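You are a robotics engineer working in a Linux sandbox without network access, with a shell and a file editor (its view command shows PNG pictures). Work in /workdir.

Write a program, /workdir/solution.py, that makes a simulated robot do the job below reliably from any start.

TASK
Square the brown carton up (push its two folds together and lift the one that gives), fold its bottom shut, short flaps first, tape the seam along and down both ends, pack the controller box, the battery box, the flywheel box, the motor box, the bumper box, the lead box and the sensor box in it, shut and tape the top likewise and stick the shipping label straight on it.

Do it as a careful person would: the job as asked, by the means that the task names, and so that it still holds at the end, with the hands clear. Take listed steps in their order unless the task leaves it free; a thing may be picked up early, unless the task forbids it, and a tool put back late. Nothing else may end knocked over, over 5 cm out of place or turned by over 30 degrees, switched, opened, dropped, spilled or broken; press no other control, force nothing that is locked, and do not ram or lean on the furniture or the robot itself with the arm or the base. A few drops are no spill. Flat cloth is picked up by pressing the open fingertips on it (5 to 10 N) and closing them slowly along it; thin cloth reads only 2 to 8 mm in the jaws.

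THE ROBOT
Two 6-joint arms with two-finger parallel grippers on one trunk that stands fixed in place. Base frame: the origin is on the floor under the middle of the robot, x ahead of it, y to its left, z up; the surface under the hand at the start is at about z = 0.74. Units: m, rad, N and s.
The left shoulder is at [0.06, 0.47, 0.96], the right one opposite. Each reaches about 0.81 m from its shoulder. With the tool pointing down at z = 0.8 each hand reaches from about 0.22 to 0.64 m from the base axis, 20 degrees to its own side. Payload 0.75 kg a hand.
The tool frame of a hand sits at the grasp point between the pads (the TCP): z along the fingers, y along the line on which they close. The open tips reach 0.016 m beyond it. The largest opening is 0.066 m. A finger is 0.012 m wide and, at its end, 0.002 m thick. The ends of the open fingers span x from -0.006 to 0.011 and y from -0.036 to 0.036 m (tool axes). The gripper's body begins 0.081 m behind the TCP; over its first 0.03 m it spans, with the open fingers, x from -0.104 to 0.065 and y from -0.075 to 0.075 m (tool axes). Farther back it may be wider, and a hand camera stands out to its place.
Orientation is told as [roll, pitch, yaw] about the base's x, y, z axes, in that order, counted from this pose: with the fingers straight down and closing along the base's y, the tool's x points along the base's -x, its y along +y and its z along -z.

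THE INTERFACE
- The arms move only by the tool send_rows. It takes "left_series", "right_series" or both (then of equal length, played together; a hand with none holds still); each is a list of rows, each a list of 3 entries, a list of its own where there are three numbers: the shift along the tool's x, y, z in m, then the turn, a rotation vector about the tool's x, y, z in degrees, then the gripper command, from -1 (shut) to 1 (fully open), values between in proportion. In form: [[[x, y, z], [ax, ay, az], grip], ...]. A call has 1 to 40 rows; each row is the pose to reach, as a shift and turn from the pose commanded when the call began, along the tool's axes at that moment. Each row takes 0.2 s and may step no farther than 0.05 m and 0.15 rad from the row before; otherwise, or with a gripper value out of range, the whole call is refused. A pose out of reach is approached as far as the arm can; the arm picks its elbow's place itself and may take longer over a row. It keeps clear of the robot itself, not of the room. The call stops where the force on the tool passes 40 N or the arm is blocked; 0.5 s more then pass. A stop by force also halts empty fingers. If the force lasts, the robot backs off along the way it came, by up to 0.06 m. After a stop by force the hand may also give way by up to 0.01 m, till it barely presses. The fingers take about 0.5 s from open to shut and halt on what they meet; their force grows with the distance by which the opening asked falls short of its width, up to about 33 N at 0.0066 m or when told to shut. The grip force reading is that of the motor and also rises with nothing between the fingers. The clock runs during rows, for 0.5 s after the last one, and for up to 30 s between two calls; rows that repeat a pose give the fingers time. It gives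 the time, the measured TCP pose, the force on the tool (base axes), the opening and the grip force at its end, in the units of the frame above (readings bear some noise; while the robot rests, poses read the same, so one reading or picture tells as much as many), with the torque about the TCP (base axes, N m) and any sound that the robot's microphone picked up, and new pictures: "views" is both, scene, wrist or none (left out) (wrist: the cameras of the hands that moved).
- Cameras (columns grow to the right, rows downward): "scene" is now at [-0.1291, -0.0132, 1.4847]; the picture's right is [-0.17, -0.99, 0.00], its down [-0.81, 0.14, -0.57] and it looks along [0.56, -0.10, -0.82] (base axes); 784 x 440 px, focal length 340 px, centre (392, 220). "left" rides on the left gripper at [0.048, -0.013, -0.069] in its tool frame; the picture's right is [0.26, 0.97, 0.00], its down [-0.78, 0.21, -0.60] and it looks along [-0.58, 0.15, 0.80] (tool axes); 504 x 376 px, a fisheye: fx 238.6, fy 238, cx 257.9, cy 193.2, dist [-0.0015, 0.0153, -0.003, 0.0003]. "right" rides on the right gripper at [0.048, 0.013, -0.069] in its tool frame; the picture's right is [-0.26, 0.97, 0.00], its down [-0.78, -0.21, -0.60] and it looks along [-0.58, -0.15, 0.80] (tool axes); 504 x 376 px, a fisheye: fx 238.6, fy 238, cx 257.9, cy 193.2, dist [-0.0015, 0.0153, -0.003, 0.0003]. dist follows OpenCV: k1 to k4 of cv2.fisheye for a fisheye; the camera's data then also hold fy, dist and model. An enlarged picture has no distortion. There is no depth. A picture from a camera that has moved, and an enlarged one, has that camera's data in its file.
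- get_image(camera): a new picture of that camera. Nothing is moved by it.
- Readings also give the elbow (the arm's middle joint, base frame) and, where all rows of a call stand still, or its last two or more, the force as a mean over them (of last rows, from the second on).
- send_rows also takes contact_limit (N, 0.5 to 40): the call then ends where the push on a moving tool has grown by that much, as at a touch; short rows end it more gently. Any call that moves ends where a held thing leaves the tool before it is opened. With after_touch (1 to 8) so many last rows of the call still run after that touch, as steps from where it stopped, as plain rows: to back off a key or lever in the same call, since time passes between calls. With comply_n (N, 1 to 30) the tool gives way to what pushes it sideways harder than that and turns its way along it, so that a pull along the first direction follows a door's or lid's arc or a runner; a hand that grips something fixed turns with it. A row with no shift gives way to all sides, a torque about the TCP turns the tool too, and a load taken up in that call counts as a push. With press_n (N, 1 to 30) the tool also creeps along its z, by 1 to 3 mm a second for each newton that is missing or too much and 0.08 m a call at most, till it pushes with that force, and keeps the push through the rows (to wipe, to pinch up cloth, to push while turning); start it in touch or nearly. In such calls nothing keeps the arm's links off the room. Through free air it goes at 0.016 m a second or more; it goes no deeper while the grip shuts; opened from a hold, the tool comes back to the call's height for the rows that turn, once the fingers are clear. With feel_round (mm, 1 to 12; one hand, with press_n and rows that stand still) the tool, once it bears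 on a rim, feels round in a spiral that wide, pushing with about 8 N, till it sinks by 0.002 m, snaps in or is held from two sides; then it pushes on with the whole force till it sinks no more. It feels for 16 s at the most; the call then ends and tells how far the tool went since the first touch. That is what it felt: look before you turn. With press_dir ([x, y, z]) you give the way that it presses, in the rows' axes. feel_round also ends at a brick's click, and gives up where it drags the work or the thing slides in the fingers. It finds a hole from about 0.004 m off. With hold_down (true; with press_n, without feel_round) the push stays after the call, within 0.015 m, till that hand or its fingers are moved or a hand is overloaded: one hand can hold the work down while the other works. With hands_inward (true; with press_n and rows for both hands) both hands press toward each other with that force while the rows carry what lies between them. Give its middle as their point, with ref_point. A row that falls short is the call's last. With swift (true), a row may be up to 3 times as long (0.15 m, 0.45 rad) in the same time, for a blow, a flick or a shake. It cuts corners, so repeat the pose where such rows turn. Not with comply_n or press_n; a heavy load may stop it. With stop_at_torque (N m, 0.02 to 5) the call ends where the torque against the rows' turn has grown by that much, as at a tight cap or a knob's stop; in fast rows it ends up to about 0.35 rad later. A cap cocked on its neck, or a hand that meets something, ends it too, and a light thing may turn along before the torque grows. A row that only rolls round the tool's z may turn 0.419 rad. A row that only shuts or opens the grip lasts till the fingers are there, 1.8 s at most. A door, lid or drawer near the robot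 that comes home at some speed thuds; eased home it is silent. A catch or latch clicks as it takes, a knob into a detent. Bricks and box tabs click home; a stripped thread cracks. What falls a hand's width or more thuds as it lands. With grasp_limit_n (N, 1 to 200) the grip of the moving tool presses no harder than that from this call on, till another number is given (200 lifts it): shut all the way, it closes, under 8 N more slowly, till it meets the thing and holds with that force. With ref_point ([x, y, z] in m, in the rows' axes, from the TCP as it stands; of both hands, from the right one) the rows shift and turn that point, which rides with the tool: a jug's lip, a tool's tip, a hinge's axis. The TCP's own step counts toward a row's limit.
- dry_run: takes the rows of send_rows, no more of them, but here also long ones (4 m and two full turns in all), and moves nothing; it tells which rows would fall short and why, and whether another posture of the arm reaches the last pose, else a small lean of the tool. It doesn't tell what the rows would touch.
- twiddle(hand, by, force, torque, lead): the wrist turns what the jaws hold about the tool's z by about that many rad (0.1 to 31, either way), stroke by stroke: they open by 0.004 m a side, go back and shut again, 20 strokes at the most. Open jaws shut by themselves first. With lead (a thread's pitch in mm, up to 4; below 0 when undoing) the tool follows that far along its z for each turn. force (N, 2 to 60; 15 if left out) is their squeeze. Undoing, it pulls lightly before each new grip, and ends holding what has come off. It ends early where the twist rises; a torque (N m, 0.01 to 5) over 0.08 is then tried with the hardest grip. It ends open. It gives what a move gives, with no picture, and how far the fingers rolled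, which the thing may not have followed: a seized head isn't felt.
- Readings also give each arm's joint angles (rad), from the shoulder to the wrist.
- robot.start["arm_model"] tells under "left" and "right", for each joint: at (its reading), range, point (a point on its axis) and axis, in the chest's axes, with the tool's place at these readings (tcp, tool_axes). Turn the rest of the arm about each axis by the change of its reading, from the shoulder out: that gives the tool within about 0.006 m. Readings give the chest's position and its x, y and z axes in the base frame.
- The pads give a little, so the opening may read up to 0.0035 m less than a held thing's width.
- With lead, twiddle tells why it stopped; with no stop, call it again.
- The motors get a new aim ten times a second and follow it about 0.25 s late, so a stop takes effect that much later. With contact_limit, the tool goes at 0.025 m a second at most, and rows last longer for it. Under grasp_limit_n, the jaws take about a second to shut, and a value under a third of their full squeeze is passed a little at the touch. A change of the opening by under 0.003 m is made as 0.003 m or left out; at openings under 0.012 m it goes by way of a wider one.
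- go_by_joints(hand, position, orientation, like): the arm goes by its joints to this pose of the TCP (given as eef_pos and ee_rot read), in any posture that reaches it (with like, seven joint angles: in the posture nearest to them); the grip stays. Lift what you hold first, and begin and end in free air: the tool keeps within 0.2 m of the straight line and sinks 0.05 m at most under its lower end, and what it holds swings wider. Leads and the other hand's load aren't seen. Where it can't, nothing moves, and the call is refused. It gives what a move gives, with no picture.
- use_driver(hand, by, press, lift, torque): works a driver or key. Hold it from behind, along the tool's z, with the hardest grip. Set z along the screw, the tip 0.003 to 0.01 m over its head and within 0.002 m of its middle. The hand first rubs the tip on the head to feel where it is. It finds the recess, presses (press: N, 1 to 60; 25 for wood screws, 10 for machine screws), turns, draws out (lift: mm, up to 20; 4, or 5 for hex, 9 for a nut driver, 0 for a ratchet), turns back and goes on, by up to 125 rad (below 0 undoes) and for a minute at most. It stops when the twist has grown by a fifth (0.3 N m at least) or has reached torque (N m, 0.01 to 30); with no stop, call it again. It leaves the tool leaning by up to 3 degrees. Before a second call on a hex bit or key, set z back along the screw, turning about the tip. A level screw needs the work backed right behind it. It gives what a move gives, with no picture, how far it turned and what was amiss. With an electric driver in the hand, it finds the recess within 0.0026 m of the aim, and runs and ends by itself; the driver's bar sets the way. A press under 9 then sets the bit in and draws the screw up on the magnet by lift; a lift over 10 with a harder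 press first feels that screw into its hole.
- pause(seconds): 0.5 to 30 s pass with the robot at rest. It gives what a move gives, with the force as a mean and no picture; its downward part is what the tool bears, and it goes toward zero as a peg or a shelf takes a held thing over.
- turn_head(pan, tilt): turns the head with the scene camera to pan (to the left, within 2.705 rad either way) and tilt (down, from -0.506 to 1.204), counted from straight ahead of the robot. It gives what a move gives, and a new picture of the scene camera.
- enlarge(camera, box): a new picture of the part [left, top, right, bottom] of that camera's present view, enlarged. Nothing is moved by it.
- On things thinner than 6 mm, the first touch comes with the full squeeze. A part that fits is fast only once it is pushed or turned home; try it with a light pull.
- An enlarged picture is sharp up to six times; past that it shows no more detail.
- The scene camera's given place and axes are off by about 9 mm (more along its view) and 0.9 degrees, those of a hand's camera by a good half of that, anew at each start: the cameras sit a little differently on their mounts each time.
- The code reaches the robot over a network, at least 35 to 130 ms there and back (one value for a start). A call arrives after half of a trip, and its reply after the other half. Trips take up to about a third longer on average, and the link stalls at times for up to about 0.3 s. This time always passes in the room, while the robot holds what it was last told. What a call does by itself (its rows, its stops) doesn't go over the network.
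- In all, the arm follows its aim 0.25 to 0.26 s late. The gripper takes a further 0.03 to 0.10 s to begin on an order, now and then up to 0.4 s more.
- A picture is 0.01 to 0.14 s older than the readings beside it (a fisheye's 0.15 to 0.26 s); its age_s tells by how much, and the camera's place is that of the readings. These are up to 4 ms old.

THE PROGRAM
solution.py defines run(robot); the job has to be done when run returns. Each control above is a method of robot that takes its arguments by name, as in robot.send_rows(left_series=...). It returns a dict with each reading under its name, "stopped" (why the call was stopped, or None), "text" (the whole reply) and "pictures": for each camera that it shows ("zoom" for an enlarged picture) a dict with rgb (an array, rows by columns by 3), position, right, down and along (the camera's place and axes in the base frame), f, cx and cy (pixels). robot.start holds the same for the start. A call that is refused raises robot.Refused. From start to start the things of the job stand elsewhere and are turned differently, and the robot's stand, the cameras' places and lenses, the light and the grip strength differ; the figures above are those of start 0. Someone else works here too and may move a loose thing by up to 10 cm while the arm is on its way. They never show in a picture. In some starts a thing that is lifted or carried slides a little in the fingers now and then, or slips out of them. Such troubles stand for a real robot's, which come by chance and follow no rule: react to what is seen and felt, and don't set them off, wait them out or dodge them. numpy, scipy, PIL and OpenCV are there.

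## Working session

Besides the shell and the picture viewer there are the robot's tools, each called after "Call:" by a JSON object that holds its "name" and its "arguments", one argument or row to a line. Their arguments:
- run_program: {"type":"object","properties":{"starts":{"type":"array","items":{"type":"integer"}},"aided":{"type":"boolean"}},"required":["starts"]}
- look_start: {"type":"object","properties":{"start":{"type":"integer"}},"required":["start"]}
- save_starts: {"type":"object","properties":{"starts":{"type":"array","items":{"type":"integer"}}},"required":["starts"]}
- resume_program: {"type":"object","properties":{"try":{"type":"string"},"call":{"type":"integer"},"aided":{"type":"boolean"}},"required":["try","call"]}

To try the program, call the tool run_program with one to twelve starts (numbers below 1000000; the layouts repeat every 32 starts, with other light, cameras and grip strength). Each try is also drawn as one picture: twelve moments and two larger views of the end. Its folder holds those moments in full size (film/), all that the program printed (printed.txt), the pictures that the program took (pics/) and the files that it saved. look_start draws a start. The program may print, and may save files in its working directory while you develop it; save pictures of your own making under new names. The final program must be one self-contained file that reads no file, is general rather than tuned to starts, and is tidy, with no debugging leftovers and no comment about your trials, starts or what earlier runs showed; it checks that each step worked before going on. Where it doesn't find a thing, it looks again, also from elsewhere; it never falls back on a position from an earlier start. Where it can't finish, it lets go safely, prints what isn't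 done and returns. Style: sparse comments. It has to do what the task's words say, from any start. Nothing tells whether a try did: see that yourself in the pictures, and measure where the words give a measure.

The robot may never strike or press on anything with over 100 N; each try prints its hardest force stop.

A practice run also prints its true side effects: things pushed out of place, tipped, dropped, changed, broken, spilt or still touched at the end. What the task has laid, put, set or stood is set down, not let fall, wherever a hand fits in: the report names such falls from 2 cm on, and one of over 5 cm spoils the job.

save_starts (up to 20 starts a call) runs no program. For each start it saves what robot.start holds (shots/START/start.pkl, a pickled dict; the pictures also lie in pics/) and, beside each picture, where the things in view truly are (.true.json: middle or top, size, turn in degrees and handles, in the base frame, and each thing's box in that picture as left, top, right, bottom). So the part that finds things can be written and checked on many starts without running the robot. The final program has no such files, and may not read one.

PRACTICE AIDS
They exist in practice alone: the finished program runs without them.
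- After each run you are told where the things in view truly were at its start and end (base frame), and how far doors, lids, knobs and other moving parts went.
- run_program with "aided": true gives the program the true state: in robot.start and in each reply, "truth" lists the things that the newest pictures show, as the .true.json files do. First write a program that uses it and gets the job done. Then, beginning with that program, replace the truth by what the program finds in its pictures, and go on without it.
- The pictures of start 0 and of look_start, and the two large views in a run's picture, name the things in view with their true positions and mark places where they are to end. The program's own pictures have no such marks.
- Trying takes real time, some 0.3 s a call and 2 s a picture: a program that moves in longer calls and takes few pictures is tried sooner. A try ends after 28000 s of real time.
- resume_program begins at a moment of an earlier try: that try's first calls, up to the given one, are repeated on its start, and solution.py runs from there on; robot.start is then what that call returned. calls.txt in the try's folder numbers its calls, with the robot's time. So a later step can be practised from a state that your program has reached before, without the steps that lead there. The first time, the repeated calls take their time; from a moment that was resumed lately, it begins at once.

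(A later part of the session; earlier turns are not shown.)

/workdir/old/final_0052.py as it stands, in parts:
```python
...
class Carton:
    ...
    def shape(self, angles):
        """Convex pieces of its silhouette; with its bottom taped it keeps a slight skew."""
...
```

Call:
{"name": "run_program", "arguments": {
  "starts": [16,17,18,19,20,21,22,23,24,25]
}}

```text
start 16: the program ran to its end; ended at 1975 s after 965 calls; force stops 1, the hardest at 40 N; side effects: none; picture: runs/121_start16/film.png
truly, at the start (base frame, m): brown carton middle [0.43, 0.028, 0.742], turned -87.0 degrees; controller box middle [0.382, 0.239, 0.752], turned 6.0 degrees; brown carton inside top [0.386, 0.025, 0.828], turned -87.0 degrees; battery box middle [0.265, 0.237, 0.756], turned 140.0 degrees; flywheel box middle [0.482, 0.297, 0.75], turned -176.0 degrees; motor box middle [0.438, 0.459, 0.759], turned 129.0 degrees; bumper box middle [0.573, 0.382, 0.754], turned 130.0 degrees; lead box middle [0.569, 0.287, 0.753], turned -131.0 degrees; sensor box middle [0.308, 0.329, 0.751], turned 23.0 degrees; shipping label middle [0.667, -0.217, 0.815], turned -88.0 degrees; brown carton front bottom flap middle [0.336, 0.022, 0.742], turned to 0.0 degrees (shut 90.0, open 0.0); brown carton left bottom flap middle [0.338, 0.058, 0.749], turned to 0.0 degrees (shut 90.0, open 0.0); brown carton back bottom flap middle [0.347, -0.147, 0.752], turned to 0.0 degrees (shut 90.0, open 0.0); brown carton left wall middle [0.428, 0.063, 0.749], turned to 2.0 degrees (shut 90.0, open 0.0); brown carton back wall middle [0.44, -0.142, 0.752], turned to 178.0 degrees (shut 90.0, open 0.0); brown carton left top flap middle [0.518, 0.068, 0.749], turned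 to 0.0 degrees (shut 90.0, open 0.0)
truly, at the end (base frame, m): brown carton middle [0.44, 0.01, 0.792], turned -63.0 degrees; controller box middle [0.327, 0.04, 0.759], turned 116.0 degrees; brown carton inside top [0.363, -0.03, 0.748], turned -63.0 degrees; battery box middle [0.327, 0.036, 0.787], turned 116.0 degrees; flywheel box middle [0.363, -0.032, 0.753], turned -63.0 degrees; motor box middle [0.364, -0.029, 0.782], turned -151.0 degrees; bumper box middle [0.396, -0.097, 0.761], turned 117.0 degrees; lead box middle [0.395, -0.096, 0.788], turned 117.0 degrees; sensor box middle [0.36, -0.031, 0.812], turned -152.0 degrees; shipping label middle [0.395, -0.006, 0.845], turned 27.0 degrees; red tape gun middle [0.408, -0.356, 0.769], turned -2.0 degrees
truly, parts that move: brown carton front bottom flap turns from 90 (shut) to 0 (open) degrees: 0 at the start, 0 to 90.4 on the way, 90 at the end; brown carton left bottom flap turns from 90 (shut) to 0 (open) degrees: 0 at the start, 0 to 151.6 on the way, 89.7 at the end; brown carton back bottom flap turns from 90 (shut) to 0 (open) degrees: 0 at the start, -0.8 to 90.4 on the way, 90 at the end; brown carton left wall turns from 90 (shut) to 0 (open) degrees: 2 at the start, 2 to 92.1 on the way, 91.9 at the end; brown carton back wall turns from 90 (shut) to 0 (open) degrees: 178 at the start, 45 to 178 on the way, 88.1 at the end; brown carton left top flap turns from 90 (shut) to 0 (open) degrees: 0 at the start, -0.7 to 105.3 on the way, 89.9 at the end; brown carton right bottom flap turns from 90 (shut) to 0 (open) degrees: -0 at the start, -1.1 to 154.5 on the way, 89.7 at the end; brown carton front top flap turns from 90 (shut) to 0 (open) degrees: 0 at the start, -0.2 to 90.3 on the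 way, 90.1 at the end
The carton is packed, taped and labelled.

start 17: the program ran to its end; ended at 1920 s after 954 calls; force stops 0; side effects: none; picture: runs/121_start17/film.png
truly, at the start (base frame, m): brown carton middle [0.417, -0.055, 0.742], turned -90.0 degrees; controller box middle [0.416, 0.117, 0.752], turned -9.0 degrees; brown carton inside top [0.372, -0.055, 0.828], turned -90.0 degrees; battery box middle [0.423, 0.321, 0.756], turned -61.0 degrees; flywheel box middle [0.373, 0.203, 0.75], turned 140.0 degrees; motor box middle [0.284, 0.179, 0.759], turned 173.0 degrees; bumper box middle [0.58, 0.295, 0.754], turned 54.0 degrees; lead box middle [0.572, 0.169, 0.753], turned 13.0 degrees; sensor box middle [0.631, 0.06, 0.751], turned -124.0 degrees; shipping label middle [0.667, -0.34, 0.815], turned -90.0 degrees; brown carton front bottom flap middle [0.323, -0.055, 0.742], turned to 0.0 degrees (shut 90.0, open 0.0); brown carton left bottom flap middle [0.327, -0.02, 0.749], turned to 0.0 degrees (shut 90.0, open 0.0); brown carton back bottom flap middle [0.323, -0.225, 0.752], turned to 0.0 degrees (shut 90.0, open 0.0); brown carton left wall middle [0.417, -0.02, 0.749], turned to 2.0 degrees (shut 90.0, open 0.0); brown carton back wall middle [0.417, -0.225, 0.752], turned to 178.0 degrees (shut 90.0, open 0.0); brown carton left top flap middle [0.507, -0.02, 0.749], turned to 0.0 degrees (shut 90.0, open 0.0)
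truly, at the end (base frame, m): brown carton middle [0.452, 0.001, 0.792], turned -65.0 degrees; controller box middle [0.342, 0.03, 0.759], turned -64.0 degrees; brown carton inside top [0.373, -0.036, 0.748], turned -65.0 degrees; battery box middle [0.342, 0.03, 0.787], turned 115.0 degrees; flywheel box middle [0.373, -0.039, 0.753], turned -155.0 degrees; motor box middle [0.367, -0.039, 0.782], turned -157.0 degrees; bumper box middle [0.402, -0.101, 0.761], turned -65.0 degrees; lead box middle [0.404, -0.1, 0.788], turned -65.0 degrees; sensor box middle [0.372, -0.035, 0.812], turned 25.0 degrees; shipping label middle [0.407, -0.015, 0.845], turned 25.0 degrees; red tape gun middle [0.435, -0.453, 0.769], turned 6.0 degrees
truly, parts that move: brown carton front bottom flap turns from 90 (shut) to 0 (open) degrees: 0 at the start, 0 to 90.4 on the way, 90 at the end; brown carton left bottom flap turns from 90 (shut) to 0 (open) degrees: 0 at the start, -0.1 to 154.2 on the way, 89.7 at the end; brown carton back bottom flap turns from 90 (shut) to 0 (open) degrees: 0 at the start, -1.2 to 90.4 on the way, 90 at the end; brown carton left wall turns from 90 (shut) to 0 (open) degrees: 2 at the start, 2 to 93.9 on the way, 92 at the end; brown carton back wall turns from 90 (shut) to 0 (open) degrees: 178 at the start, 45 to 178 on the way, 88 at the end; brown carton left top flap turns from 90 (shut) to 0 (open) degrees: 0 at the start, -1.2 to 103.8 on the way, 89.9 at the end; brown carton right bottom flap turns from 90 (shut) to 0 (open) degrees: -0 at the start, -1.6 to 154.1 on the way, 89.7 at the end; brown carton front top flap turns from 90 (shut) to 0 (open) degrees: 0 at the start, -0.8 to 90.3 on the way, 90.2 at the end
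The carton is packed, taped and labelled.

start 18: the program ran to its end; ended at 1974 s after 997 calls; force stops 0; side effects: none; picture: runs/121_start18/film.png
truly, at the start (base frame, m): brown carton middle [0.43, 0.044, 0.742], turned -94.0 degrees; controller box middle [0.581, 0.421, 0.752], turned -50.0 degrees; brown carton inside top [0.385, 0.047, 0.828], turned -94.0 degrees; battery box middle [0.39, 0.246, 0.756], turned 25.0 degrees; flywheel box middle [0.384, 0.362, 0.75], turned -84.0 degrees; motor box middle [0.303, 0.332, 0.759], turned -162.0 degrees; bumper box middle [0.474, 0.473, 0.754], turned -105.0 degrees; lead box middle [0.644, 0.132, 0.753], turned -128.0 degrees; sensor box middle [0.52, 0.328, 0.751], turned -20.0 degrees; shipping label middle [0.709, -0.206, 0.815], turned -105.0 degrees; brown carton front bottom flap middle [0.336, 0.05, 0.742], turned to 0.0 degrees (shut 90.0, open 0.0); brown carton left bottom flap middle [0.342, 0.085, 0.749], turned to 0.0 degrees (shut 90.0, open 0.0); brown carton back bottom flap middle [0.326, -0.119, 0.752], turned to 0.0 degrees (shut 90.0, open 0.0); brown carton left wall middle [0.432, 0.079, 0.749], turned to 2.0 degrees (shut 90.0, open 0.0); brown carton back wall middle [0.42, -0.125, 0.752], turned to 178.0 degrees (shut 90.0, open 0.0); brown carton left top flap middle [0.522, 0.074, 0.749], turned to 0.0 degrees (shut 90.0, open 0.0)
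truly, at the end (base frame, m): brown carton middle [0.447, 0.009, 0.792], turned -63.0 degrees; controller box middle [0.336, 0.037, 0.759], turned 117.0 degrees; brown carton inside top [0.37, -0.03, 0.748], turned -63.0 degrees; battery box middle [0.335, 0.037, 0.787], turned -63.0 degrees; flywheel box middle [0.369, -0.032, 0.753], turned 26.0 degrees; motor box middle [0.371, -0.032, 0.782], turned 117.0 degrees; bumper box middle [0.403, -0.096, 0.761], turned -64.0 degrees; lead box middle [0.404, -0.099, 0.788], turned -64.0 degrees; sensor box middle [0.369, -0.032, 0.812], turned 27.0 degrees; shipping label middle [0.406, -0.008, 0.845], turned 27.0 degrees; red tape gun middle [0.452, -0.321, 0.769], turned -8.0 degrees
truly, parts that move: brown carton front bottom flap turns from 90 (shut) to 0 (open) degrees: 0 at the start, -0.2 to 90.4 on the way, 90 at the end; brown carton left bottom flap turns from 90 (shut) to 0 (open) degrees: 0 at the start, -0.9 to 152.9 on the way, 89.7 at the end; brown carton back bottom flap turns from 90 (shut) to 0 (open) degrees: 0 at the start, -0.3 to 90.4 on the way, 90 at the end; brown carton left wall turns from 90 (shut) to 0 (open) degrees: 2 at the start, 2 to 95 on the way, 91.9 at the end; brown carton back wall turns from 90 (shut) to 0 (open) degrees: 178 at the start, 45 to 178 on the way, 88.1 at the end; brown carton left top flap turns from 90 (shut) to 0 (open) degrees: 0 at the start, -0.8 to 103.7 on the way, 89.9 at the end; brown carton front top flap turns from 90 (shut) to 0 (open) degrees: 0 at the start, -1.1 to 90.3 on the way, 90.2 at the end; brown carton right bottom flap turns from 90 (shut) to 0 (open) degrees: -0 at the start, -1.2 to 154.8 on the way, 89.7 at the end
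The carton is packed, taped and labelled.

start 19: the program ran to its end; ended at 2634 s after 1289 calls; force stops 0; side effects: none; picture: runs/121_start19/film.png
truly, at the start (base frame, m): brown carton middle [0.387, -0.07, 0.742], turned -86.0 degrees; controller box middle [0.351, 0.132, 0.752], turned 172.0 degrees; brown carton inside top [0.342, -0.073, 0.828], turned -86.0 degrees; battery box middle [0.527, 0.158, 0.756], turned 140.0 degrees; flywheel box middle [0.608, -0.109, 0.75], turned -21.0 degrees; motor box middle [0.377, 0.212, 0.759], turned 175.0 degrees; bumper box middle [0.551, 0.299, 0.754], turned -69.0 degrees; lead box middle [0.633, 0.152, 0.753], turned -56.0 degrees; sensor box middle [0.468, 0.353, 0.751], turned 34.0 degrees; shipping label middle [0.738, -0.342, 0.815], turned -100.0 degrees; brown carton left bottom flap middle [0.295, -0.041, 0.749], turned to 0.0 degrees (shut 90.0, open 0.0); brown carton front bottom flap middle [0.293, -0.076, 0.742], turned to 0.0 degrees (shut 90.0, open 0.0); brown carton left wall middle [0.385, -0.035, 0.749], turned to 2.0 degrees (shut 90.0, open 0.0); brown carton back bottom flap middle [0.304, -0.246, 0.752], turned to 0.0 degrees (shut 90.0, open 0.0); brown carton left top flap middle [0.474, -0.029, 0.749], turned to 0.0 degrees (shut 90.0, open 0.0); brown carton back wall middle [0.398, -0.24, 0.752], turned to 178.0 degrees (shut 90.0, open 0.0)
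truly, at the end (base frame, m): brown carton middle [0.448, 0.011, 0.792], turned -64.0 degrees; controller box middle [0.337, 0.044, 0.759], turned 116.0 degrees; brown carton inside top [0.37, -0.027, 0.748], turned -64.0 degrees; battery box middle [0.337, 0.042, 0.787], turned -63.0 degrees; flywheel box middle [0.373, -0.028, 0.753], turned -154.0 degrees; motor box middle [0.369, -0.026, 0.782], turned -64.0 degrees; bumper box middle [0.401, -0.089, 0.761], turned -64.0 degrees; lead box middle [0.403, -0.092, 0.788], turned 116.0 degrees; sensor box middle [0.371, -0.025, 0.812], turned -153.0 degrees; shipping label middle [0.406, -0.005, 0.845], turned 26.0 degrees; red tape gun middle [0.499, -0.475, 0.769], turned 28.0 degrees
truly, parts that move: brown carton left bottom flap turns from 90 (shut) to 0 (open) degrees: 0 at the start, 0 to 150.4 on the way, 89.7 at the end; brown carton front bottom flap turns from 90 (shut) to 0 (open) degrees: 0 at the start, -0.6 to 90.4 on the way, 90 at the end; brown carton left wall turns from 90 (shut) to 0 (open) degrees: 2 at the start, 2 to 96.3 on the way, 92 at the end; brown carton back bottom flap turns from 90 (shut) to 0 (open) degrees: 0 at the start, -0.8 to 90.4 on the way, 90 at the end; brown carton left top flap turns from 90 (shut) to 0 (open) degrees: 0 at the start, 0 to 101.1 on the way, 89.9 at the end; brown carton back wall turns from 90 (shut) to 0 (open) degrees: 178 at the start, 45 to 178 on the way, 88 at the end; brown carton right bottom flap turns from 90 (shut) to 0 (open) degrees: -0 at the start, -1.4 to 154.6 on the way, 89.7 at the end; brown carton front top flap turns from 90 (shut) to 0 (open) degrees: 0 at the start, -1.6 to 90.3 on the way, 90.2 at the end
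The carton is packed, taped and labelled.

start 20: the program ran to its end; ended at 1947 s after 985 calls; force stops 0; side effects: none; picture: runs/121_start20/film.png
truly, at the start (base frame, m): controller box middle [0.562, 0.157, 0.752], turned -98.0 degrees; brown carton inside top [0.452, -0.027, 0.828], turned -92.0 degrees; battery box middle [0.473, 0.286, 0.756], turned -98.0 degrees; flywheel box middle [0.591, 0.299, 0.75], turned -29.0 degrees; motor box middle [0.306, 0.152, 0.759], turned -30.0 degrees; bumper box middle [0.448, 0.177, 0.754], turned -45.0 degrees; lead box middle [0.647, 0.18, 0.753], turned 112.0 degrees; sensor box middle [0.319, 0.242, 0.751], turned -82.0 degrees; shipping label middle [0.741, -0.242, 0.815], turned -88.0 degrees; brown carton front bottom flap middle [0.402, -0.025, 0.742], turned to 0.0 degrees (shut 90.0, open 0.0); brown carton left bottom flap middle [0.407, 0.01, 0.749], turned to 0.0 degrees (shut 90.0, open 0.0); brown carton back bottom flap middle [0.398, -0.195, 0.752], turned to 0.0 degrees (shut 90.0, open 0.0); brown carton left wall middle [0.497, 0.007, 0.749], turned to 2.0 degrees (shut 90.0, open 0.0); brown carton back wall middle [0.492, -0.198, 0.752], turned to 178.0 degrees (shut 90.0, open 0.0); brown carton front top flap middle [0.59, -0.03, 0.742], turned to 0.0 degrees (shut 90.0, open 0.0); brown carton left top flap middle [0.587, 0.005, 0.749], turned to 0.0 degrees (shut 90.0, open 0.0)
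truly, at the end (base frame, m): brown carton middle [0.45, 0.003, 0.792], turned -65.0 degrees; controller box middle [0.336, 0.033, 0.759], turned 115.0 degrees; brown carton inside top [0.371, -0.034, 0.748], turned -65.0 degrees; battery box middle [0.337, 0.033, 0.787], turned -64.0 degrees; flywheel box middle [0.37, -0.037, 0.753], turned 115.0 degrees; motor box middle [0.37, -0.035, 0.782], turned 26.0 degrees; bumper box middle [0.402, -0.099, 0.761], turned 116.0 degrees; lead box middle [0.402, -0.102, 0.788], turned -65.0 degrees; sensor box middle [0.37, -0.035, 0.812], turned 26.0 degrees; shipping label middle [0.408, -0.014, 0.845], turned 25.0 degrees; red tape gun middle [0.438, -0.434, 0.769], turned -3.0 degrees
truly, parts that move: brown carton front bottom flap turns from 90 (shut) to 0 (open) degrees: 0 at the start, 0 to 90.4 on the way, 90 at the end; brown carton left bottom flap turns from 90 (shut) to 0 (open) degrees: 0 at the start, -0.3 to 147.8 on the way, 89.7 at the end; brown carton back bottom flap turns from 90 (shut) to 0 (open) degrees: 0 at the start, 0 to 90.3 on the way, 90 at the end; brown carton left wall turns from 90 (shut) to 0 (open) degrees: 2 at the start, 2 to 94.4 on the way, 91.9 at the end; brown carton back wall turns from 90 (shut) to 0 (open) degrees: 178 at the start, 45 to 178 on the way, 88.1 at the end; brown carton front top flap turns from 90 (shut) to 0 (open) degrees: 0 at the start, -0.5 to 90.3 on the way, 90.2 at the end; brown carton left top flap turns from 90 (shut) to 0 (open) degrees: 0 at the start, -0.4 to 106.4 on the way, 89.9 at the end; brown carton right bottom flap turns from 90 (shut) to 0 (open) degrees: -0 at the start, -1.9 to 154.1 on the way, 89.7 at the end
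The carton is packed, taped and labelled.

start 21: the program ran to its end; ended at 2185 s after 1072 calls; force stops 0; side effects: none; picture: runs/121_start21/film.png
truly, at the start (base frame, m): brown carton middle [0.395, -0.134, 0.742], turned -84.0 degrees; controller box middle [0.665, 0.241, 0.752], turned 156.0 degrees; brown carton inside top [0.35, -0.138, 0.828], turned -84.0 degrees; battery box middle [0.361, 0.234, 0.756], turned -113.0 degrees; flywheel box middle [0.604, -0.122, 0.75], turned -20.0 degrees; motor box middle [0.286, 0.108, 0.759], turned 107.0 degrees; bumper box middle [0.399, 0.078, 0.754], turned 85.0 degrees; lead box middle [0.592, 0.141, 0.753], turned -17.0 degrees; sensor box middle [0.595, -0.032, 0.751], turned 137.0 degrees; shipping label middle [0.712, -0.375, 0.815], turned -118.0 degrees; brown carton left wall middle [0.391, -0.099, 0.749], turned to 2.0 degrees (shut 90.0, open 0.0); brown carton left bottom flap middle [0.302, -0.108, 0.749], turned to 0.0 degrees (shut 90.0, open 0.0); brown carton back bottom flap middle [0.319, -0.312, 0.752], turned to 0.0 degrees (shut 90.0, open 0.0); brown carton left top flap middle [0.481, -0.089, 0.749], turned to 0.0 degrees (shut 90.0, open 0.0); brown carton back wall middle [0.413, -0.303, 0.752], turned to 178.0 degrees (shut 90.0, open 0.0); brown carton front bottom flap middle [0.302, -0.143, 0.742], turned to 0.0 degrees (shut 90.0, open 0.0)
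truly, at the end (base frame, m): brown carton middle [0.451, 0.011, 0.792], turned -64.0 degrees; controller box middle [0.337, 0.042, 0.759], turned -65.0 degrees; brown carton inside top [0.373, -0.027, 0.748], turned -64.0 degrees; battery box middle [0.339, 0.043, 0.787], turned -66.0 degrees; motor box middle [0.375, -0.029, 0.782], turned 117.0 degrees; bumper box middle [0.404, -0.093, 0.761], turned 115.0 degrees; lead box middle [0.406, -0.096, 0.788], turned -64.0 degrees; sensor box middle [0.375, -0.028, 0.812], turned 25.0 degrees; shipping label middle [0.408, -0.004, 0.845], turned 26.0 degrees; red tape gun middle [0.484, -0.484, 0.769], turned -5.0 degrees
truly, parts that move: brown carton left wall turns from 90 (shut) to 0 (open) degrees: 2 at the start, 2 to 96.2 on the way, 92 at the end; brown carton left bottom flap turns from 90 (shut) to 0 (open) degrees: 0 at the start, 0 to 153.1 on the way, 89.7 at the end; brown carton back bottom flap turns from 90 (shut) to 0 (open) degrees: 0 at the start, -0.1 to 90.4 on the way, 90 at the end; brown carton left top flap turns from 90 (shut) to 0 (open) degrees: 0 at the start, -0.2 to 107.5 on the way, 89.9 at the end; brown carton back wall turns from 90 (shut) to 0 (open) degrees: 178 at the start, 45 to 178 on the way, 88 at the end; brown carton front bottom flap turns from 90 (shut) to 0 (open) degrees: 0 at the start, -0.1 to 90.4 on the way, 90 at the end; brown carton back top flap turns from 90 (shut) to 0 (open) degrees: 0 at the start, -0.8 to 90.3 on the way, 89.9 at the end; brown carton right bottom flap turns from 90 (shut) to 0 (open) degrees: -0 at the start, -1.4 to 155.2 on the way, 89.7 at the end
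The carton is packed, taped and labelled.

start 22: the program ran to its end; ended at 2340 s after 1211 calls; force stops 0; side effects: none; picture: runs/121_start22/film.png
truly, at the start (base frame, m): brown carton middle [0.423, -0.097, 0.742], turned -80.0 degrees; controller box middle [0.297, 0.32, 0.752], turned 102.0 degrees; brown carton inside top [0.379, -0.104, 0.828], turned -80.0 degrees; battery box middle [0.581, 0.065, 0.756], turned -154.0 degrees; flywheel box middle [0.384, 0.187, 0.75], turned -80.0 degrees; motor box middle [0.294, 0.232, 0.759], turned 176.0 degrees; bumper box middle [0.575, 0.171, 0.754], turned 161.0 degrees; lead box middle [0.562, 0.29, 0.753], turned 117.0 degrees; sensor box middle [0.482, 0.099, 0.751], turned -21.0 degrees; shipping label middle [0.728, -0.33, 0.815], turned -61.0 degrees; brown carton left bottom flap middle [0.329, -0.077, 0.749], turned to 0.0 degrees (shut 90.0, open 0.0); brown carton front bottom flap middle [0.331, -0.113, 0.742], turned to 0.0 degrees (shut 90.0, open 0.0); brown carton left wall middle [0.417, -0.062, 0.749], turned to 2.0 degrees (shut 90.0, open 0.0); brown carton back bottom flap middle [0.359, -0.28, 0.752], turned to 0.0 degrees (shut 90.0, open 0.0); brown carton back wall middle [0.452, -0.264, 0.752], turned to 178.0 degrees (shut 90.0, open 0.0); brown carton left top flap middle [0.506, -0.047, 0.749], turned to 0.0 degrees (shut 90.0, open 0.0)
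truly, at the end (base frame, m): brown carton middle [0.457, 0.002, 0.792], turned -65.0 degrees; controller box middle [0.344, 0.033, 0.759], turned -64.0 degrees; brown carton inside top [0.378, -0.035, 0.748], turned -65.0 degrees; battery box middle [0.347, 0.031, 0.787], turned -65.0 degrees; flywheel box middle [0.378, -0.037, 0.753], turned 25.0 degrees; motor box middle [0.376, -0.032, 0.782], turned -65.0 degrees; bumper box middle [0.411, -0.107, 0.761], turned 114.0 degrees; lead box middle [0.412, -0.104, 0.788], turned 117.0 degrees; sensor box middle [0.377, -0.041, 0.812], turned -155.0 degrees; shipping label middle [0.417, -0.015, 0.845], turned 24.0 degrees; red tape gun middle [0.416, -0.483, 0.769], turned -11.0 degrees
truly, parts that move: brown carton left bottom flap turns from 90 (shut) to 0 (open) degrees: 0 at the start, -1 to 153.9 on the way, 89.7 at the end; brown carton front bottom flap turns from 90 (shut) to 0 (open) degrees: 0 at the start, -0.2 to 90.4 on the way, 90 at the end; brown carton left wall turns from 90 (shut) to 0 (open) degrees: 2 at the start, 2 to 95.1 on the way, 91.8 at the end; brown carton back bottom flap turns from 90 (shut) to 0 (open) degrees: 0 at the start, -0.3 to 90.4 on the way, 90 at the end; brown carton back wall turns from 90 (shut) to 0 (open) degrees: 178 at the start, 45 to 178 on the way, 88.2 at the end; brown carton left top flap turns from 90 (shut) to 0 (open) degrees: 0 at the start, -0.1 to 102.9 on the way, 89.9 at the end; brown carton right bottom flap turns from 90 (shut) to 0 (open) degrees: -0 at the start, -0.7 to 154.6 on the way, 89.7 at the end; brown carton front top flap turns from 90 (shut) to 0 (open) degrees: 0 at the start, -0.4 to 90.3 on the way, 90.1 at the end
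The carton is packed, taped and labelled.

start 23: the program ran to its end; ended at 2189 s after 1121 calls; force stops 0; side effects: none; picture: runs/121_start23/film.png
truly, at the start (base frame, m): controller box middle [0.385, 0.13, 0.752], turned 87.0 degrees; brown carton inside top [0.372, -0.105, 0.828], turned -90.0 degrees; battery box middle [0.44, 0.241, 0.756], turned -60.0 degrees; flywheel box middle [0.621, 0.062, 0.75], turned -53.0 degrees; motor box middle [0.353, 0.263, 0.759], turned 11.0 degrees; bumper box middle [0.548, 0.226, 0.754], turned -31.0 degrees; lead box middle [0.513, 0.047, 0.753], turned 5.0 degrees; sensor box middle [0.614, -0.055, 0.751], turned -48.0 degrees; shipping label middle [0.667, -0.39, 0.815], turned -90.0 degrees; brown carton back wall middle [0.417, -0.275, 0.752], turned to 178.0 degrees (shut 90.0, open 0.0); brown carton back bottom flap middle [0.323, -0.275, 0.752], turned to 0.0 degrees (shut 90.0, open 0.0); brown carton front bottom flap middle [0.323, -0.105, 0.742], turned to 0.0 degrees (shut 90.0, open 0.0); brown carton left bottom flap middle [0.327, -0.07, 0.749], turned to 0.0 degrees (shut 90.0, open 0.0); brown carton left wall middle [0.417, -0.07, 0.749], turned to 2.0 degrees (shut 90.0, open 0.0); brown carton back top flap middle [0.511, -0.275, 0.752], turned to 0.0 degrees (shut 90.0, open 0.0); brown carton front top flap middle [0.511, -0.105, 0.742], turned to 0.0 degrees (shut 90.0, open 0.0)
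truly, at the end (base frame, m): brown carton middle [0.448, 0.006, 0.792], turned -64.0 degrees; controller box middle [0.336, 0.037, 0.759], turned 118.0 degrees; brown carton inside top [0.37, -0.032, 0.748], turned -64.0 degrees; battery box middle [0.333, 0.035, 0.787], turned -63.0 degrees; flywheel box middle [0.371, -0.034, 0.753], turned 26.0 degrees; motor box middle [0.367, -0.033, 0.782], turned 116.0 degrees; bumper box middle [0.403, -0.099, 0.761], turned -64.0 degrees; lead box middle [0.404, -0.103, 0.788], turned 115.0 degrees; sensor box middle [0.37, -0.035, 0.812], turned -154.0 degrees; shipping label middle [0.404, -0.012, 0.845], turned 25.0 degrees; red tape gun middle [0.441, -0.504, 0.769], turned 5.0 degrees
truly, parts that move: brown carton back wall turns from 90 (shut) to 0 (open) degrees: 178 at the start, 45 to 178 on the way, 88.3 at the end; brown carton back bottom flap turns from 90 (shut) to 0 (open) degrees: 0 at the start, -0.9 to 90.3 on the way, 90 at the end; brown carton front bottom flap turns from 90 (shut) to 0 (open) degrees: 0 at the start, -0.4 to 90.4 on the way, 90 at the end; brown carton left bottom flap turns from 90 (shut) to 0 (open) degrees: 0 at the start, -0.3 to 151.4 on the way, 89.7 at the end; brown carton left wall turns from 90 (shut) to 0 (open) degrees: 2 at the start, 2 to 96.8 on the way, 91.7 at the end; brown carton back top flap turns from 90 (shut) to 0 (open) degrees: 0 at the start, -0.6 to 90.3 on the way, 89.9 at the end; brown carton front top flap turns from 90 (shut) to 0 (open) degrees: 0 at the start, -1.8 to 90.3 on the way, 90.2 at the end; brown carton right bottom flap turns from 90 (shut) to 0 (open) degrees: -0 at the start, -1 to 154.3 on the way, 89.7 at the end
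The carton is packed, taped and labelled.

start 24: the program ran to its end; ended at 2102 s after 1065 calls; force stops 0; side effects: none; picture: runs/121_start24/film.png
truly, at the start (base frame, m): controller box middle [0.65, 0.165, 0.752], turned -78.0 degrees; brown carton inside top [0.426, 0.038, 0.828], turned -112.0 degrees; battery box middle [0.309, 0.258, 0.756], turned 151.0 degrees; flywheel box middle [0.597, 0.356, 0.75], turned -126.0 degrees; motor box middle [0.295, 0.152, 0.759], turned 20.0 degrees; bumper box middle [0.469, 0.36, 0.754], turned 4.0 degrees; lead box middle [0.602, -0.204, 0.753], turned -1.0 degrees; sensor box middle [0.569, 0.23, 0.751], turned -103.0 degrees; shipping label middle [0.721, -0.313, 0.815], turned -89.0 degrees; brown carton left bottom flap middle [0.397, 0.088, 0.749], turned to 0.0 degrees (shut 90.0, open 0.0); brown carton front bottom flap middle [0.38, 0.057, 0.742], turned to 0.0 degrees (shut 90.0, open 0.0); brown carton back bottom flap middle [0.317, -0.101, 0.752], turned to 0.0 degrees (shut 90.0, open 0.0); brown carton left wall middle [0.481, 0.054, 0.749], turned to 2.0 degrees (shut 90.0, open 0.0); brown carton back wall middle [0.404, -0.136, 0.752], turned to 178.0 degrees (shut 90.0, open 0.0); brown carton left top flap middle [0.564, 0.02, 0.749], turned to 0.0 degrees (shut 90.0, open 0.0); brown carton back top flap middle [0.49, -0.171, 0.752], turned to 0.0 degrees (shut 90.0, open 0.0)
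truly, at the end (base frame, m): brown carton middle [0.444, 0.01, 0.792], turned -63.0 degrees; controller box middle [0.33, 0.034, 0.759], turned 117.0 degrees; brown carton inside top [0.367, -0.029, 0.748], turned -63.0 degrees; battery box middle [0.329, 0.036, 0.787], turned -62.0 degrees; flywheel box middle [0.361, -0.029, 0.753], turned 29.0 degrees; motor box middle [0.365, -0.029, 0.782], turned 120.0 degrees; bumper box middle [0.396, -0.095, 0.761], turned 117.0 degrees; lead box middle [0.398, -0.098, 0.788], turned 118.0 degrees; sensor box middle [0.366, -0.031, 0.812], turned 31.0 degrees; shipping label middle [0.4, -0.009, 0.845], turned 27.0 degrees; red tape gun middle [0.475, -0.418, 0.769], turned -4.0 degrees
truly, parts that move: brown carton left bottom flap turns from 90 (shut) to 0 (open) degrees: 0 at the start, -0.1 to 154.3 on the way, 89.7 at the end; brown carton front bottom flap turns from 90 (shut) to 0 (open) degrees: 0 at the start, 0 to 90.4 on the way, 90 at the end; brown carton back bottom flap turns from 90 (shut) to 0 (open) degrees: 0 at the start, 0 to 90.4 on the way, 90 at the end; brown carton left wall turns from 90 (shut) to 0 (open) degrees: 2 at the start, 2 to 135 on the way, 91.9 at the end; brown carton back wall turns from 90 (shut) to 0 (open) degrees: 178 at the start, 45 to 178 on the way, 88.1 at the end; brown carton left top flap turns from 90 (shut) to 0 (open) degrees: 0 at the start, -0.2 to 107.9 on the way, 89.9 at the end; brown carton back top flap turns from 90 (shut) to 0 (open) degrees: 0 at the start, -0.6 to 90.3 on the way, 90 at the end; brown carton front top flap turns from 90 (shut) to 0 (open) degrees: 0 at the start, -0.6 to 90.3 on the way, 90.2 at the end
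The carton is packed, taped and labelled.

start 25: the program ran to its end; ended at 2138 s after 1051 calls; force stops 0; side effects: none; picture: runs/121_start25/film.png
truly, at the start (base frame, m): brown carton middle [0.467, -0.005, 0.742], turned -90.0 degrees; controller box middle [0.411, 0.373, 0.752], turned 168.0 degrees; brown carton inside top [0.422, -0.005, 0.828], turned -90.0 degrees; battery box middle [0.361, 0.228, 0.756], turned 16.0 degrees; flywheel box middle [0.703, 0.179, 0.75], turned -179.0 degrees; motor box middle [0.448, 0.202, 0.759], turned -4.0 degrees; bumper box middle [0.67, 0.309, 0.754], turned 30.0 degrees; lead box middle [0.611, 0.164, 0.753], turned -140.0 degrees; sensor box middle [0.533, 0.296, 0.751], turned -47.0 degrees; shipping label middle [0.717, -0.29, 0.815], turned -90.0 degrees; brown carton front bottom flap middle [0.373, -0.005, 0.742], turned to 0.0 degrees (shut 90.0, open 0.0); brown carton left bottom flap middle [0.377, 0.03, 0.749], turned to 0.0 degrees (shut 90.0, open 0.0); brown carton back bottom flap middle [0.373, -0.175, 0.752], turned to 0.0 degrees (shut 90.0, open 0.0); brown carton left wall middle [0.467, 0.03, 0.749], turned to 2.0 degrees (shut 90.0, open 0.0); brown carton back wall middle [0.467, -0.175, 0.752], turned to 178.0 degrees (shut 90.0, open 0.0); brown carton front top flap middle [0.561, -0.005, 0.742], turned to 0.0 degrees (shut 90.0, open 0.0)
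truly, at the end (base frame, m): brown carton middle [0.484, 0.005, 0.792], turned -63.0 degrees; controller box middle [0.372, 0.035, 0.759], turned 116.0 degrees; brown carton inside top [0.407, -0.034, 0.748], turned -63.0 degrees; battery box middle [0.37, 0.029, 0.787], turned -62.0 degrees; flywheel box middle [0.409, -0.038, 0.755], turned -152.0 degrees; motor box middle [0.405, -0.032, 0.784], turned -152.0 degrees; bumper box middle [0.443, -0.101, 0.761], turned -63.0 degrees; lead box middle [0.445, -0.1, 0.788], turned 114.0 degrees; sensor box middle [0.405, -0.031, 0.814], turned 28.0 degrees; shipping label middle [0.44, -0.013, 0.845], turned 27.0 degrees; red tape gun middle [0.488, -0.402, 0.769], turned 5.0 degrees
truly, parts that move: brown carton front bottom flap turns from 90 (shut) to 0 (open) degrees: 0 at the start, -1.5 to 90.4 on the way, 90 at the end; brown carton left bottom flap turns from 90 (shut) to 0 (open) degrees: 0 at the start, -1.1 to 151 on the way, 89.7 at the end; brown carton back bottom flap turns from 90 (shut) to 0 (open) degrees: 0 at the start, -1.5 to 90.3 on the way, 90 at the end; brown carton left wall turns from 90 (shut) to 0 (open) degrees: 2 at the start, 2 to 93.8 on the way, 91.6 at the end; brown carton back wall turns from 90 (shut) to 0 (open) degrees: 178 at the start, 45 to 178 on the way, 88.4 at the end; brown carton front top flap turns from 90 (shut) to 0 (open) degrees: 0 at the start, -0.3 to 90.3 on the way, 90.2 at the end; brown carton left top flap turns from 90 (shut) to 0 (open) degrees: 0 at the start, -0.5 to 105.7 on the way, 89.9 at the end; brown carton right bottom flap turns from 90 (shut) to 0 (open) degrees: -0 at the start, -0.3 to 153 on the way, 89.7 at the end
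The carton is packed, taped and labelled.
```

```bash
cd /workdir; cp -r src old/src_121; cat > ends.py <<'EOF'
import sys,glob,cv2,numpy as np,re
runs=sorted(glob.glob(f'/workdir/runs/{sys.argv[1]}_start*'),key=lambda r:int(r.split('start')[1])); T=[]
for r in runs:
    z=sorted(glob.glob(r+'/pics/*_zoom.png'),key=lambda f:int(f.split('/')[-1].split('_')[0]))[-1]
    im=cv2.imread(z); h,w=im.shape[:2]; im=cv2.resize(im[:, w//8:-w//8],(330,246)); cv2.putText(im,r.split('_')[-1],(3,14),0,.5,(0,255,255)); T.append(im)
while len(T)%4: T.append(T[0]*0)
cv2.imwrite('/tmp/m.png',np.vstack([np.hstack(T[i:i+4]) for i in range(0,len(T),4)]))
EOF
python3 ends.py 121; for r in runs/121_start*; do echo "${r##*_} $(cat $r/printed.txt | head -3 | cut -c1-100| tr '\n' ' ') rightpics $(ls $r/pics | grep -c '_right.png')"; done; head -3 runs/121_start19/calls.txt; ls runs/121_start19/pics | grep _right.png | sort -n | tr '\n' ' '
```

```text
start16 The carton is packed, taped and labelled.  rightpics 13
start17 The carton is packed, taped and labelled.  rightpics 13
start18 The carton is packed, taped and labelled.  rightpics 13
start19 The carton is packed, taped and labelled.  rightpics 14
start20 The carton is packed, taped and labelled.  rightpics 13
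start21 The carton is packed, taped and labelled.  rightpics 15
start22 The carton is packed, taped and labelled.  rightpics 13
start23 The carton is packed, taped and labelled.  rightpics 14
start24 The carton is packed, taped and labelled.  rightpics 14
start25 The carton is packed, taped and labelled.  rightpics 13
1 4.2 s send_rows
2 5.1 s go_by_joints
3 9.8 s send_rows
000_right.png 050_right.png 052_right.png 055_right.png 058_right.png 061_right.png 068_right.png 072_right.png 075_right.png 158_right.png 490_right.png 681_right.png 1170_right.png 1268_right.png 
```

View /tmp/m.png

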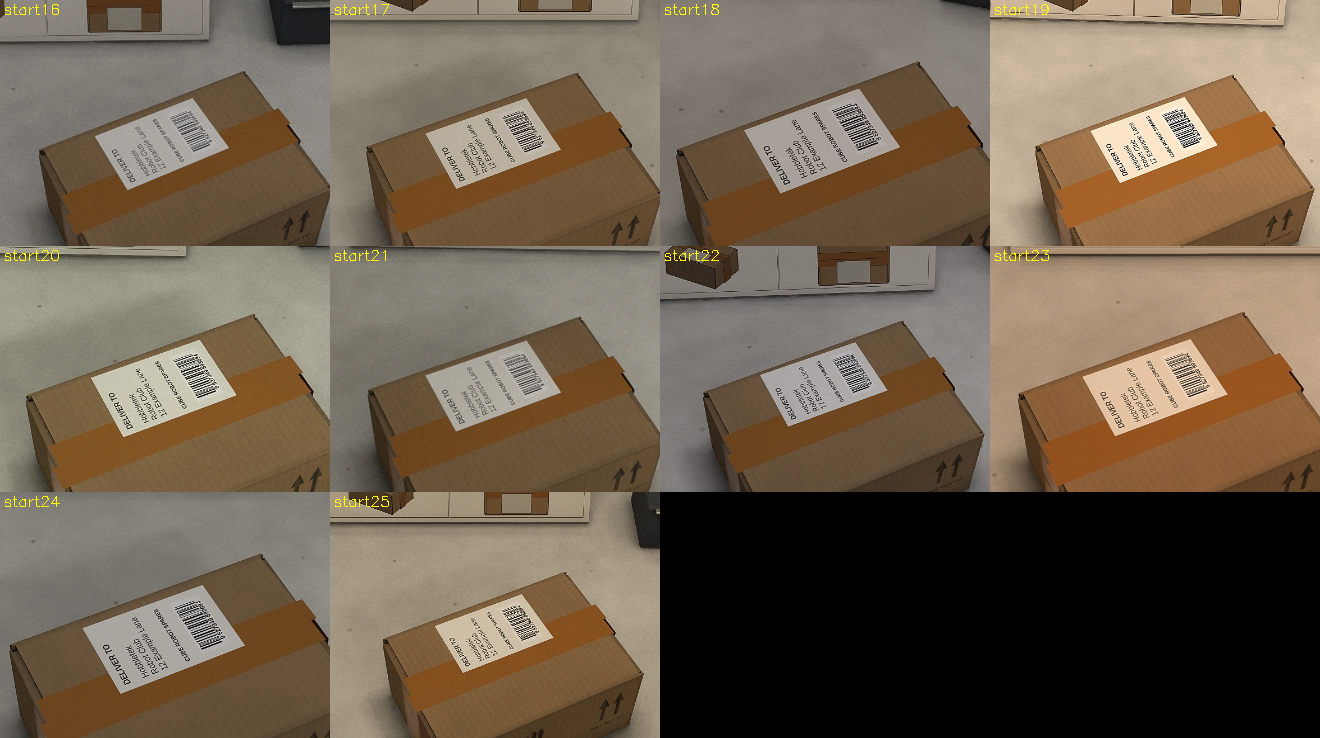

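```bash
cd /workdir && cat > ends2.py <<'EOF'
import sys,glob,cv2,numpy as np
runs=sorted(glob.glob(f'/workdir/runs/{sys.argv[1]}_start*'),key=lambda r:int(r.split('start')[1])); T=[]
for r in runs:
    for z in sorted(glob.glob(r+'/pics/*_right.png'),key=lambda f:int(f.split('/')[-1].split('_')[0]))[-4:]:
        im=cv2.imread(z)[30:270,130:390]; im=cv2.resize(np.clip(im*(150/np.percentile(im,85)),0,255).astype(np.uint8),(168,155),interpolation=cv2.INTER_AREA); cv2.putText(im,r.split('start')[-1],(3,14),0,.5,(0,255,255)); T.append(im)
while len(T)%8: T.append(T[0]*0)
cv2.imwrite('/tmp/m.png',np.vstack([np.hstack(T[i:i+8]) for i in range(0,len(T),8)]))
EOF
python3 ends2.py 121
```

```text
(no output)
```

View /tmp/m.png

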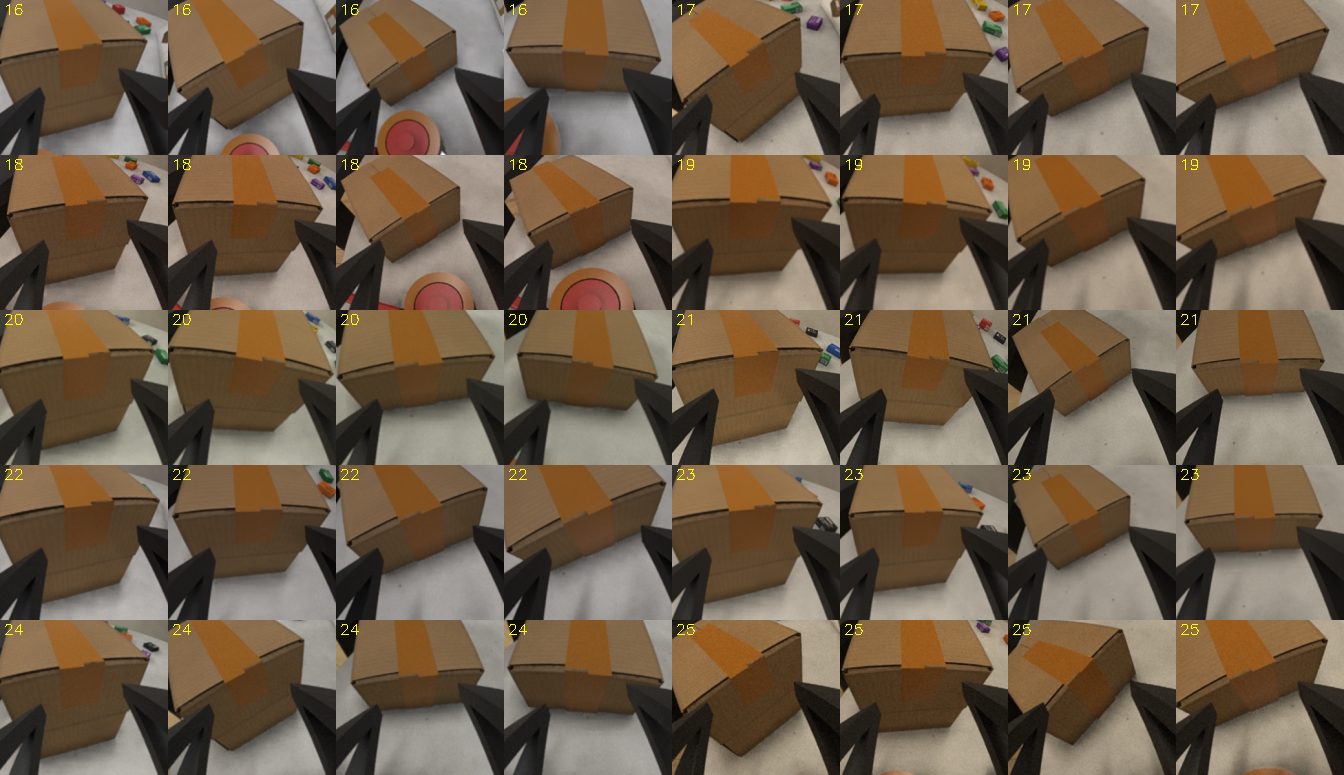

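```bash
cd /workdir && ls runs/121_start19; awk '{print $4,$5,$6,$7,$8,$9}' runs/121_start*/calls.txt | sort | uniq -c | sort -rn | head; md5sum solution.py old/final_*.py
```

```text
calls.txt
film
film.png
pics
printed.txt
solution.py
   8782 send_rows     
   1175 enlarge     
    636 go_by_joints     
     52 pause     
     31 get_image     
     10 turn_head     
7f4b7cd97b3ac6a6df330c7c6f2587e0  solution.py
ebeeaf2c8eac3325de8fa3b1fdbf7987  old/final_0051.py
7f4b7cd97b3ac6a6df330c7c6f2587e0  old/final_0052.py
```

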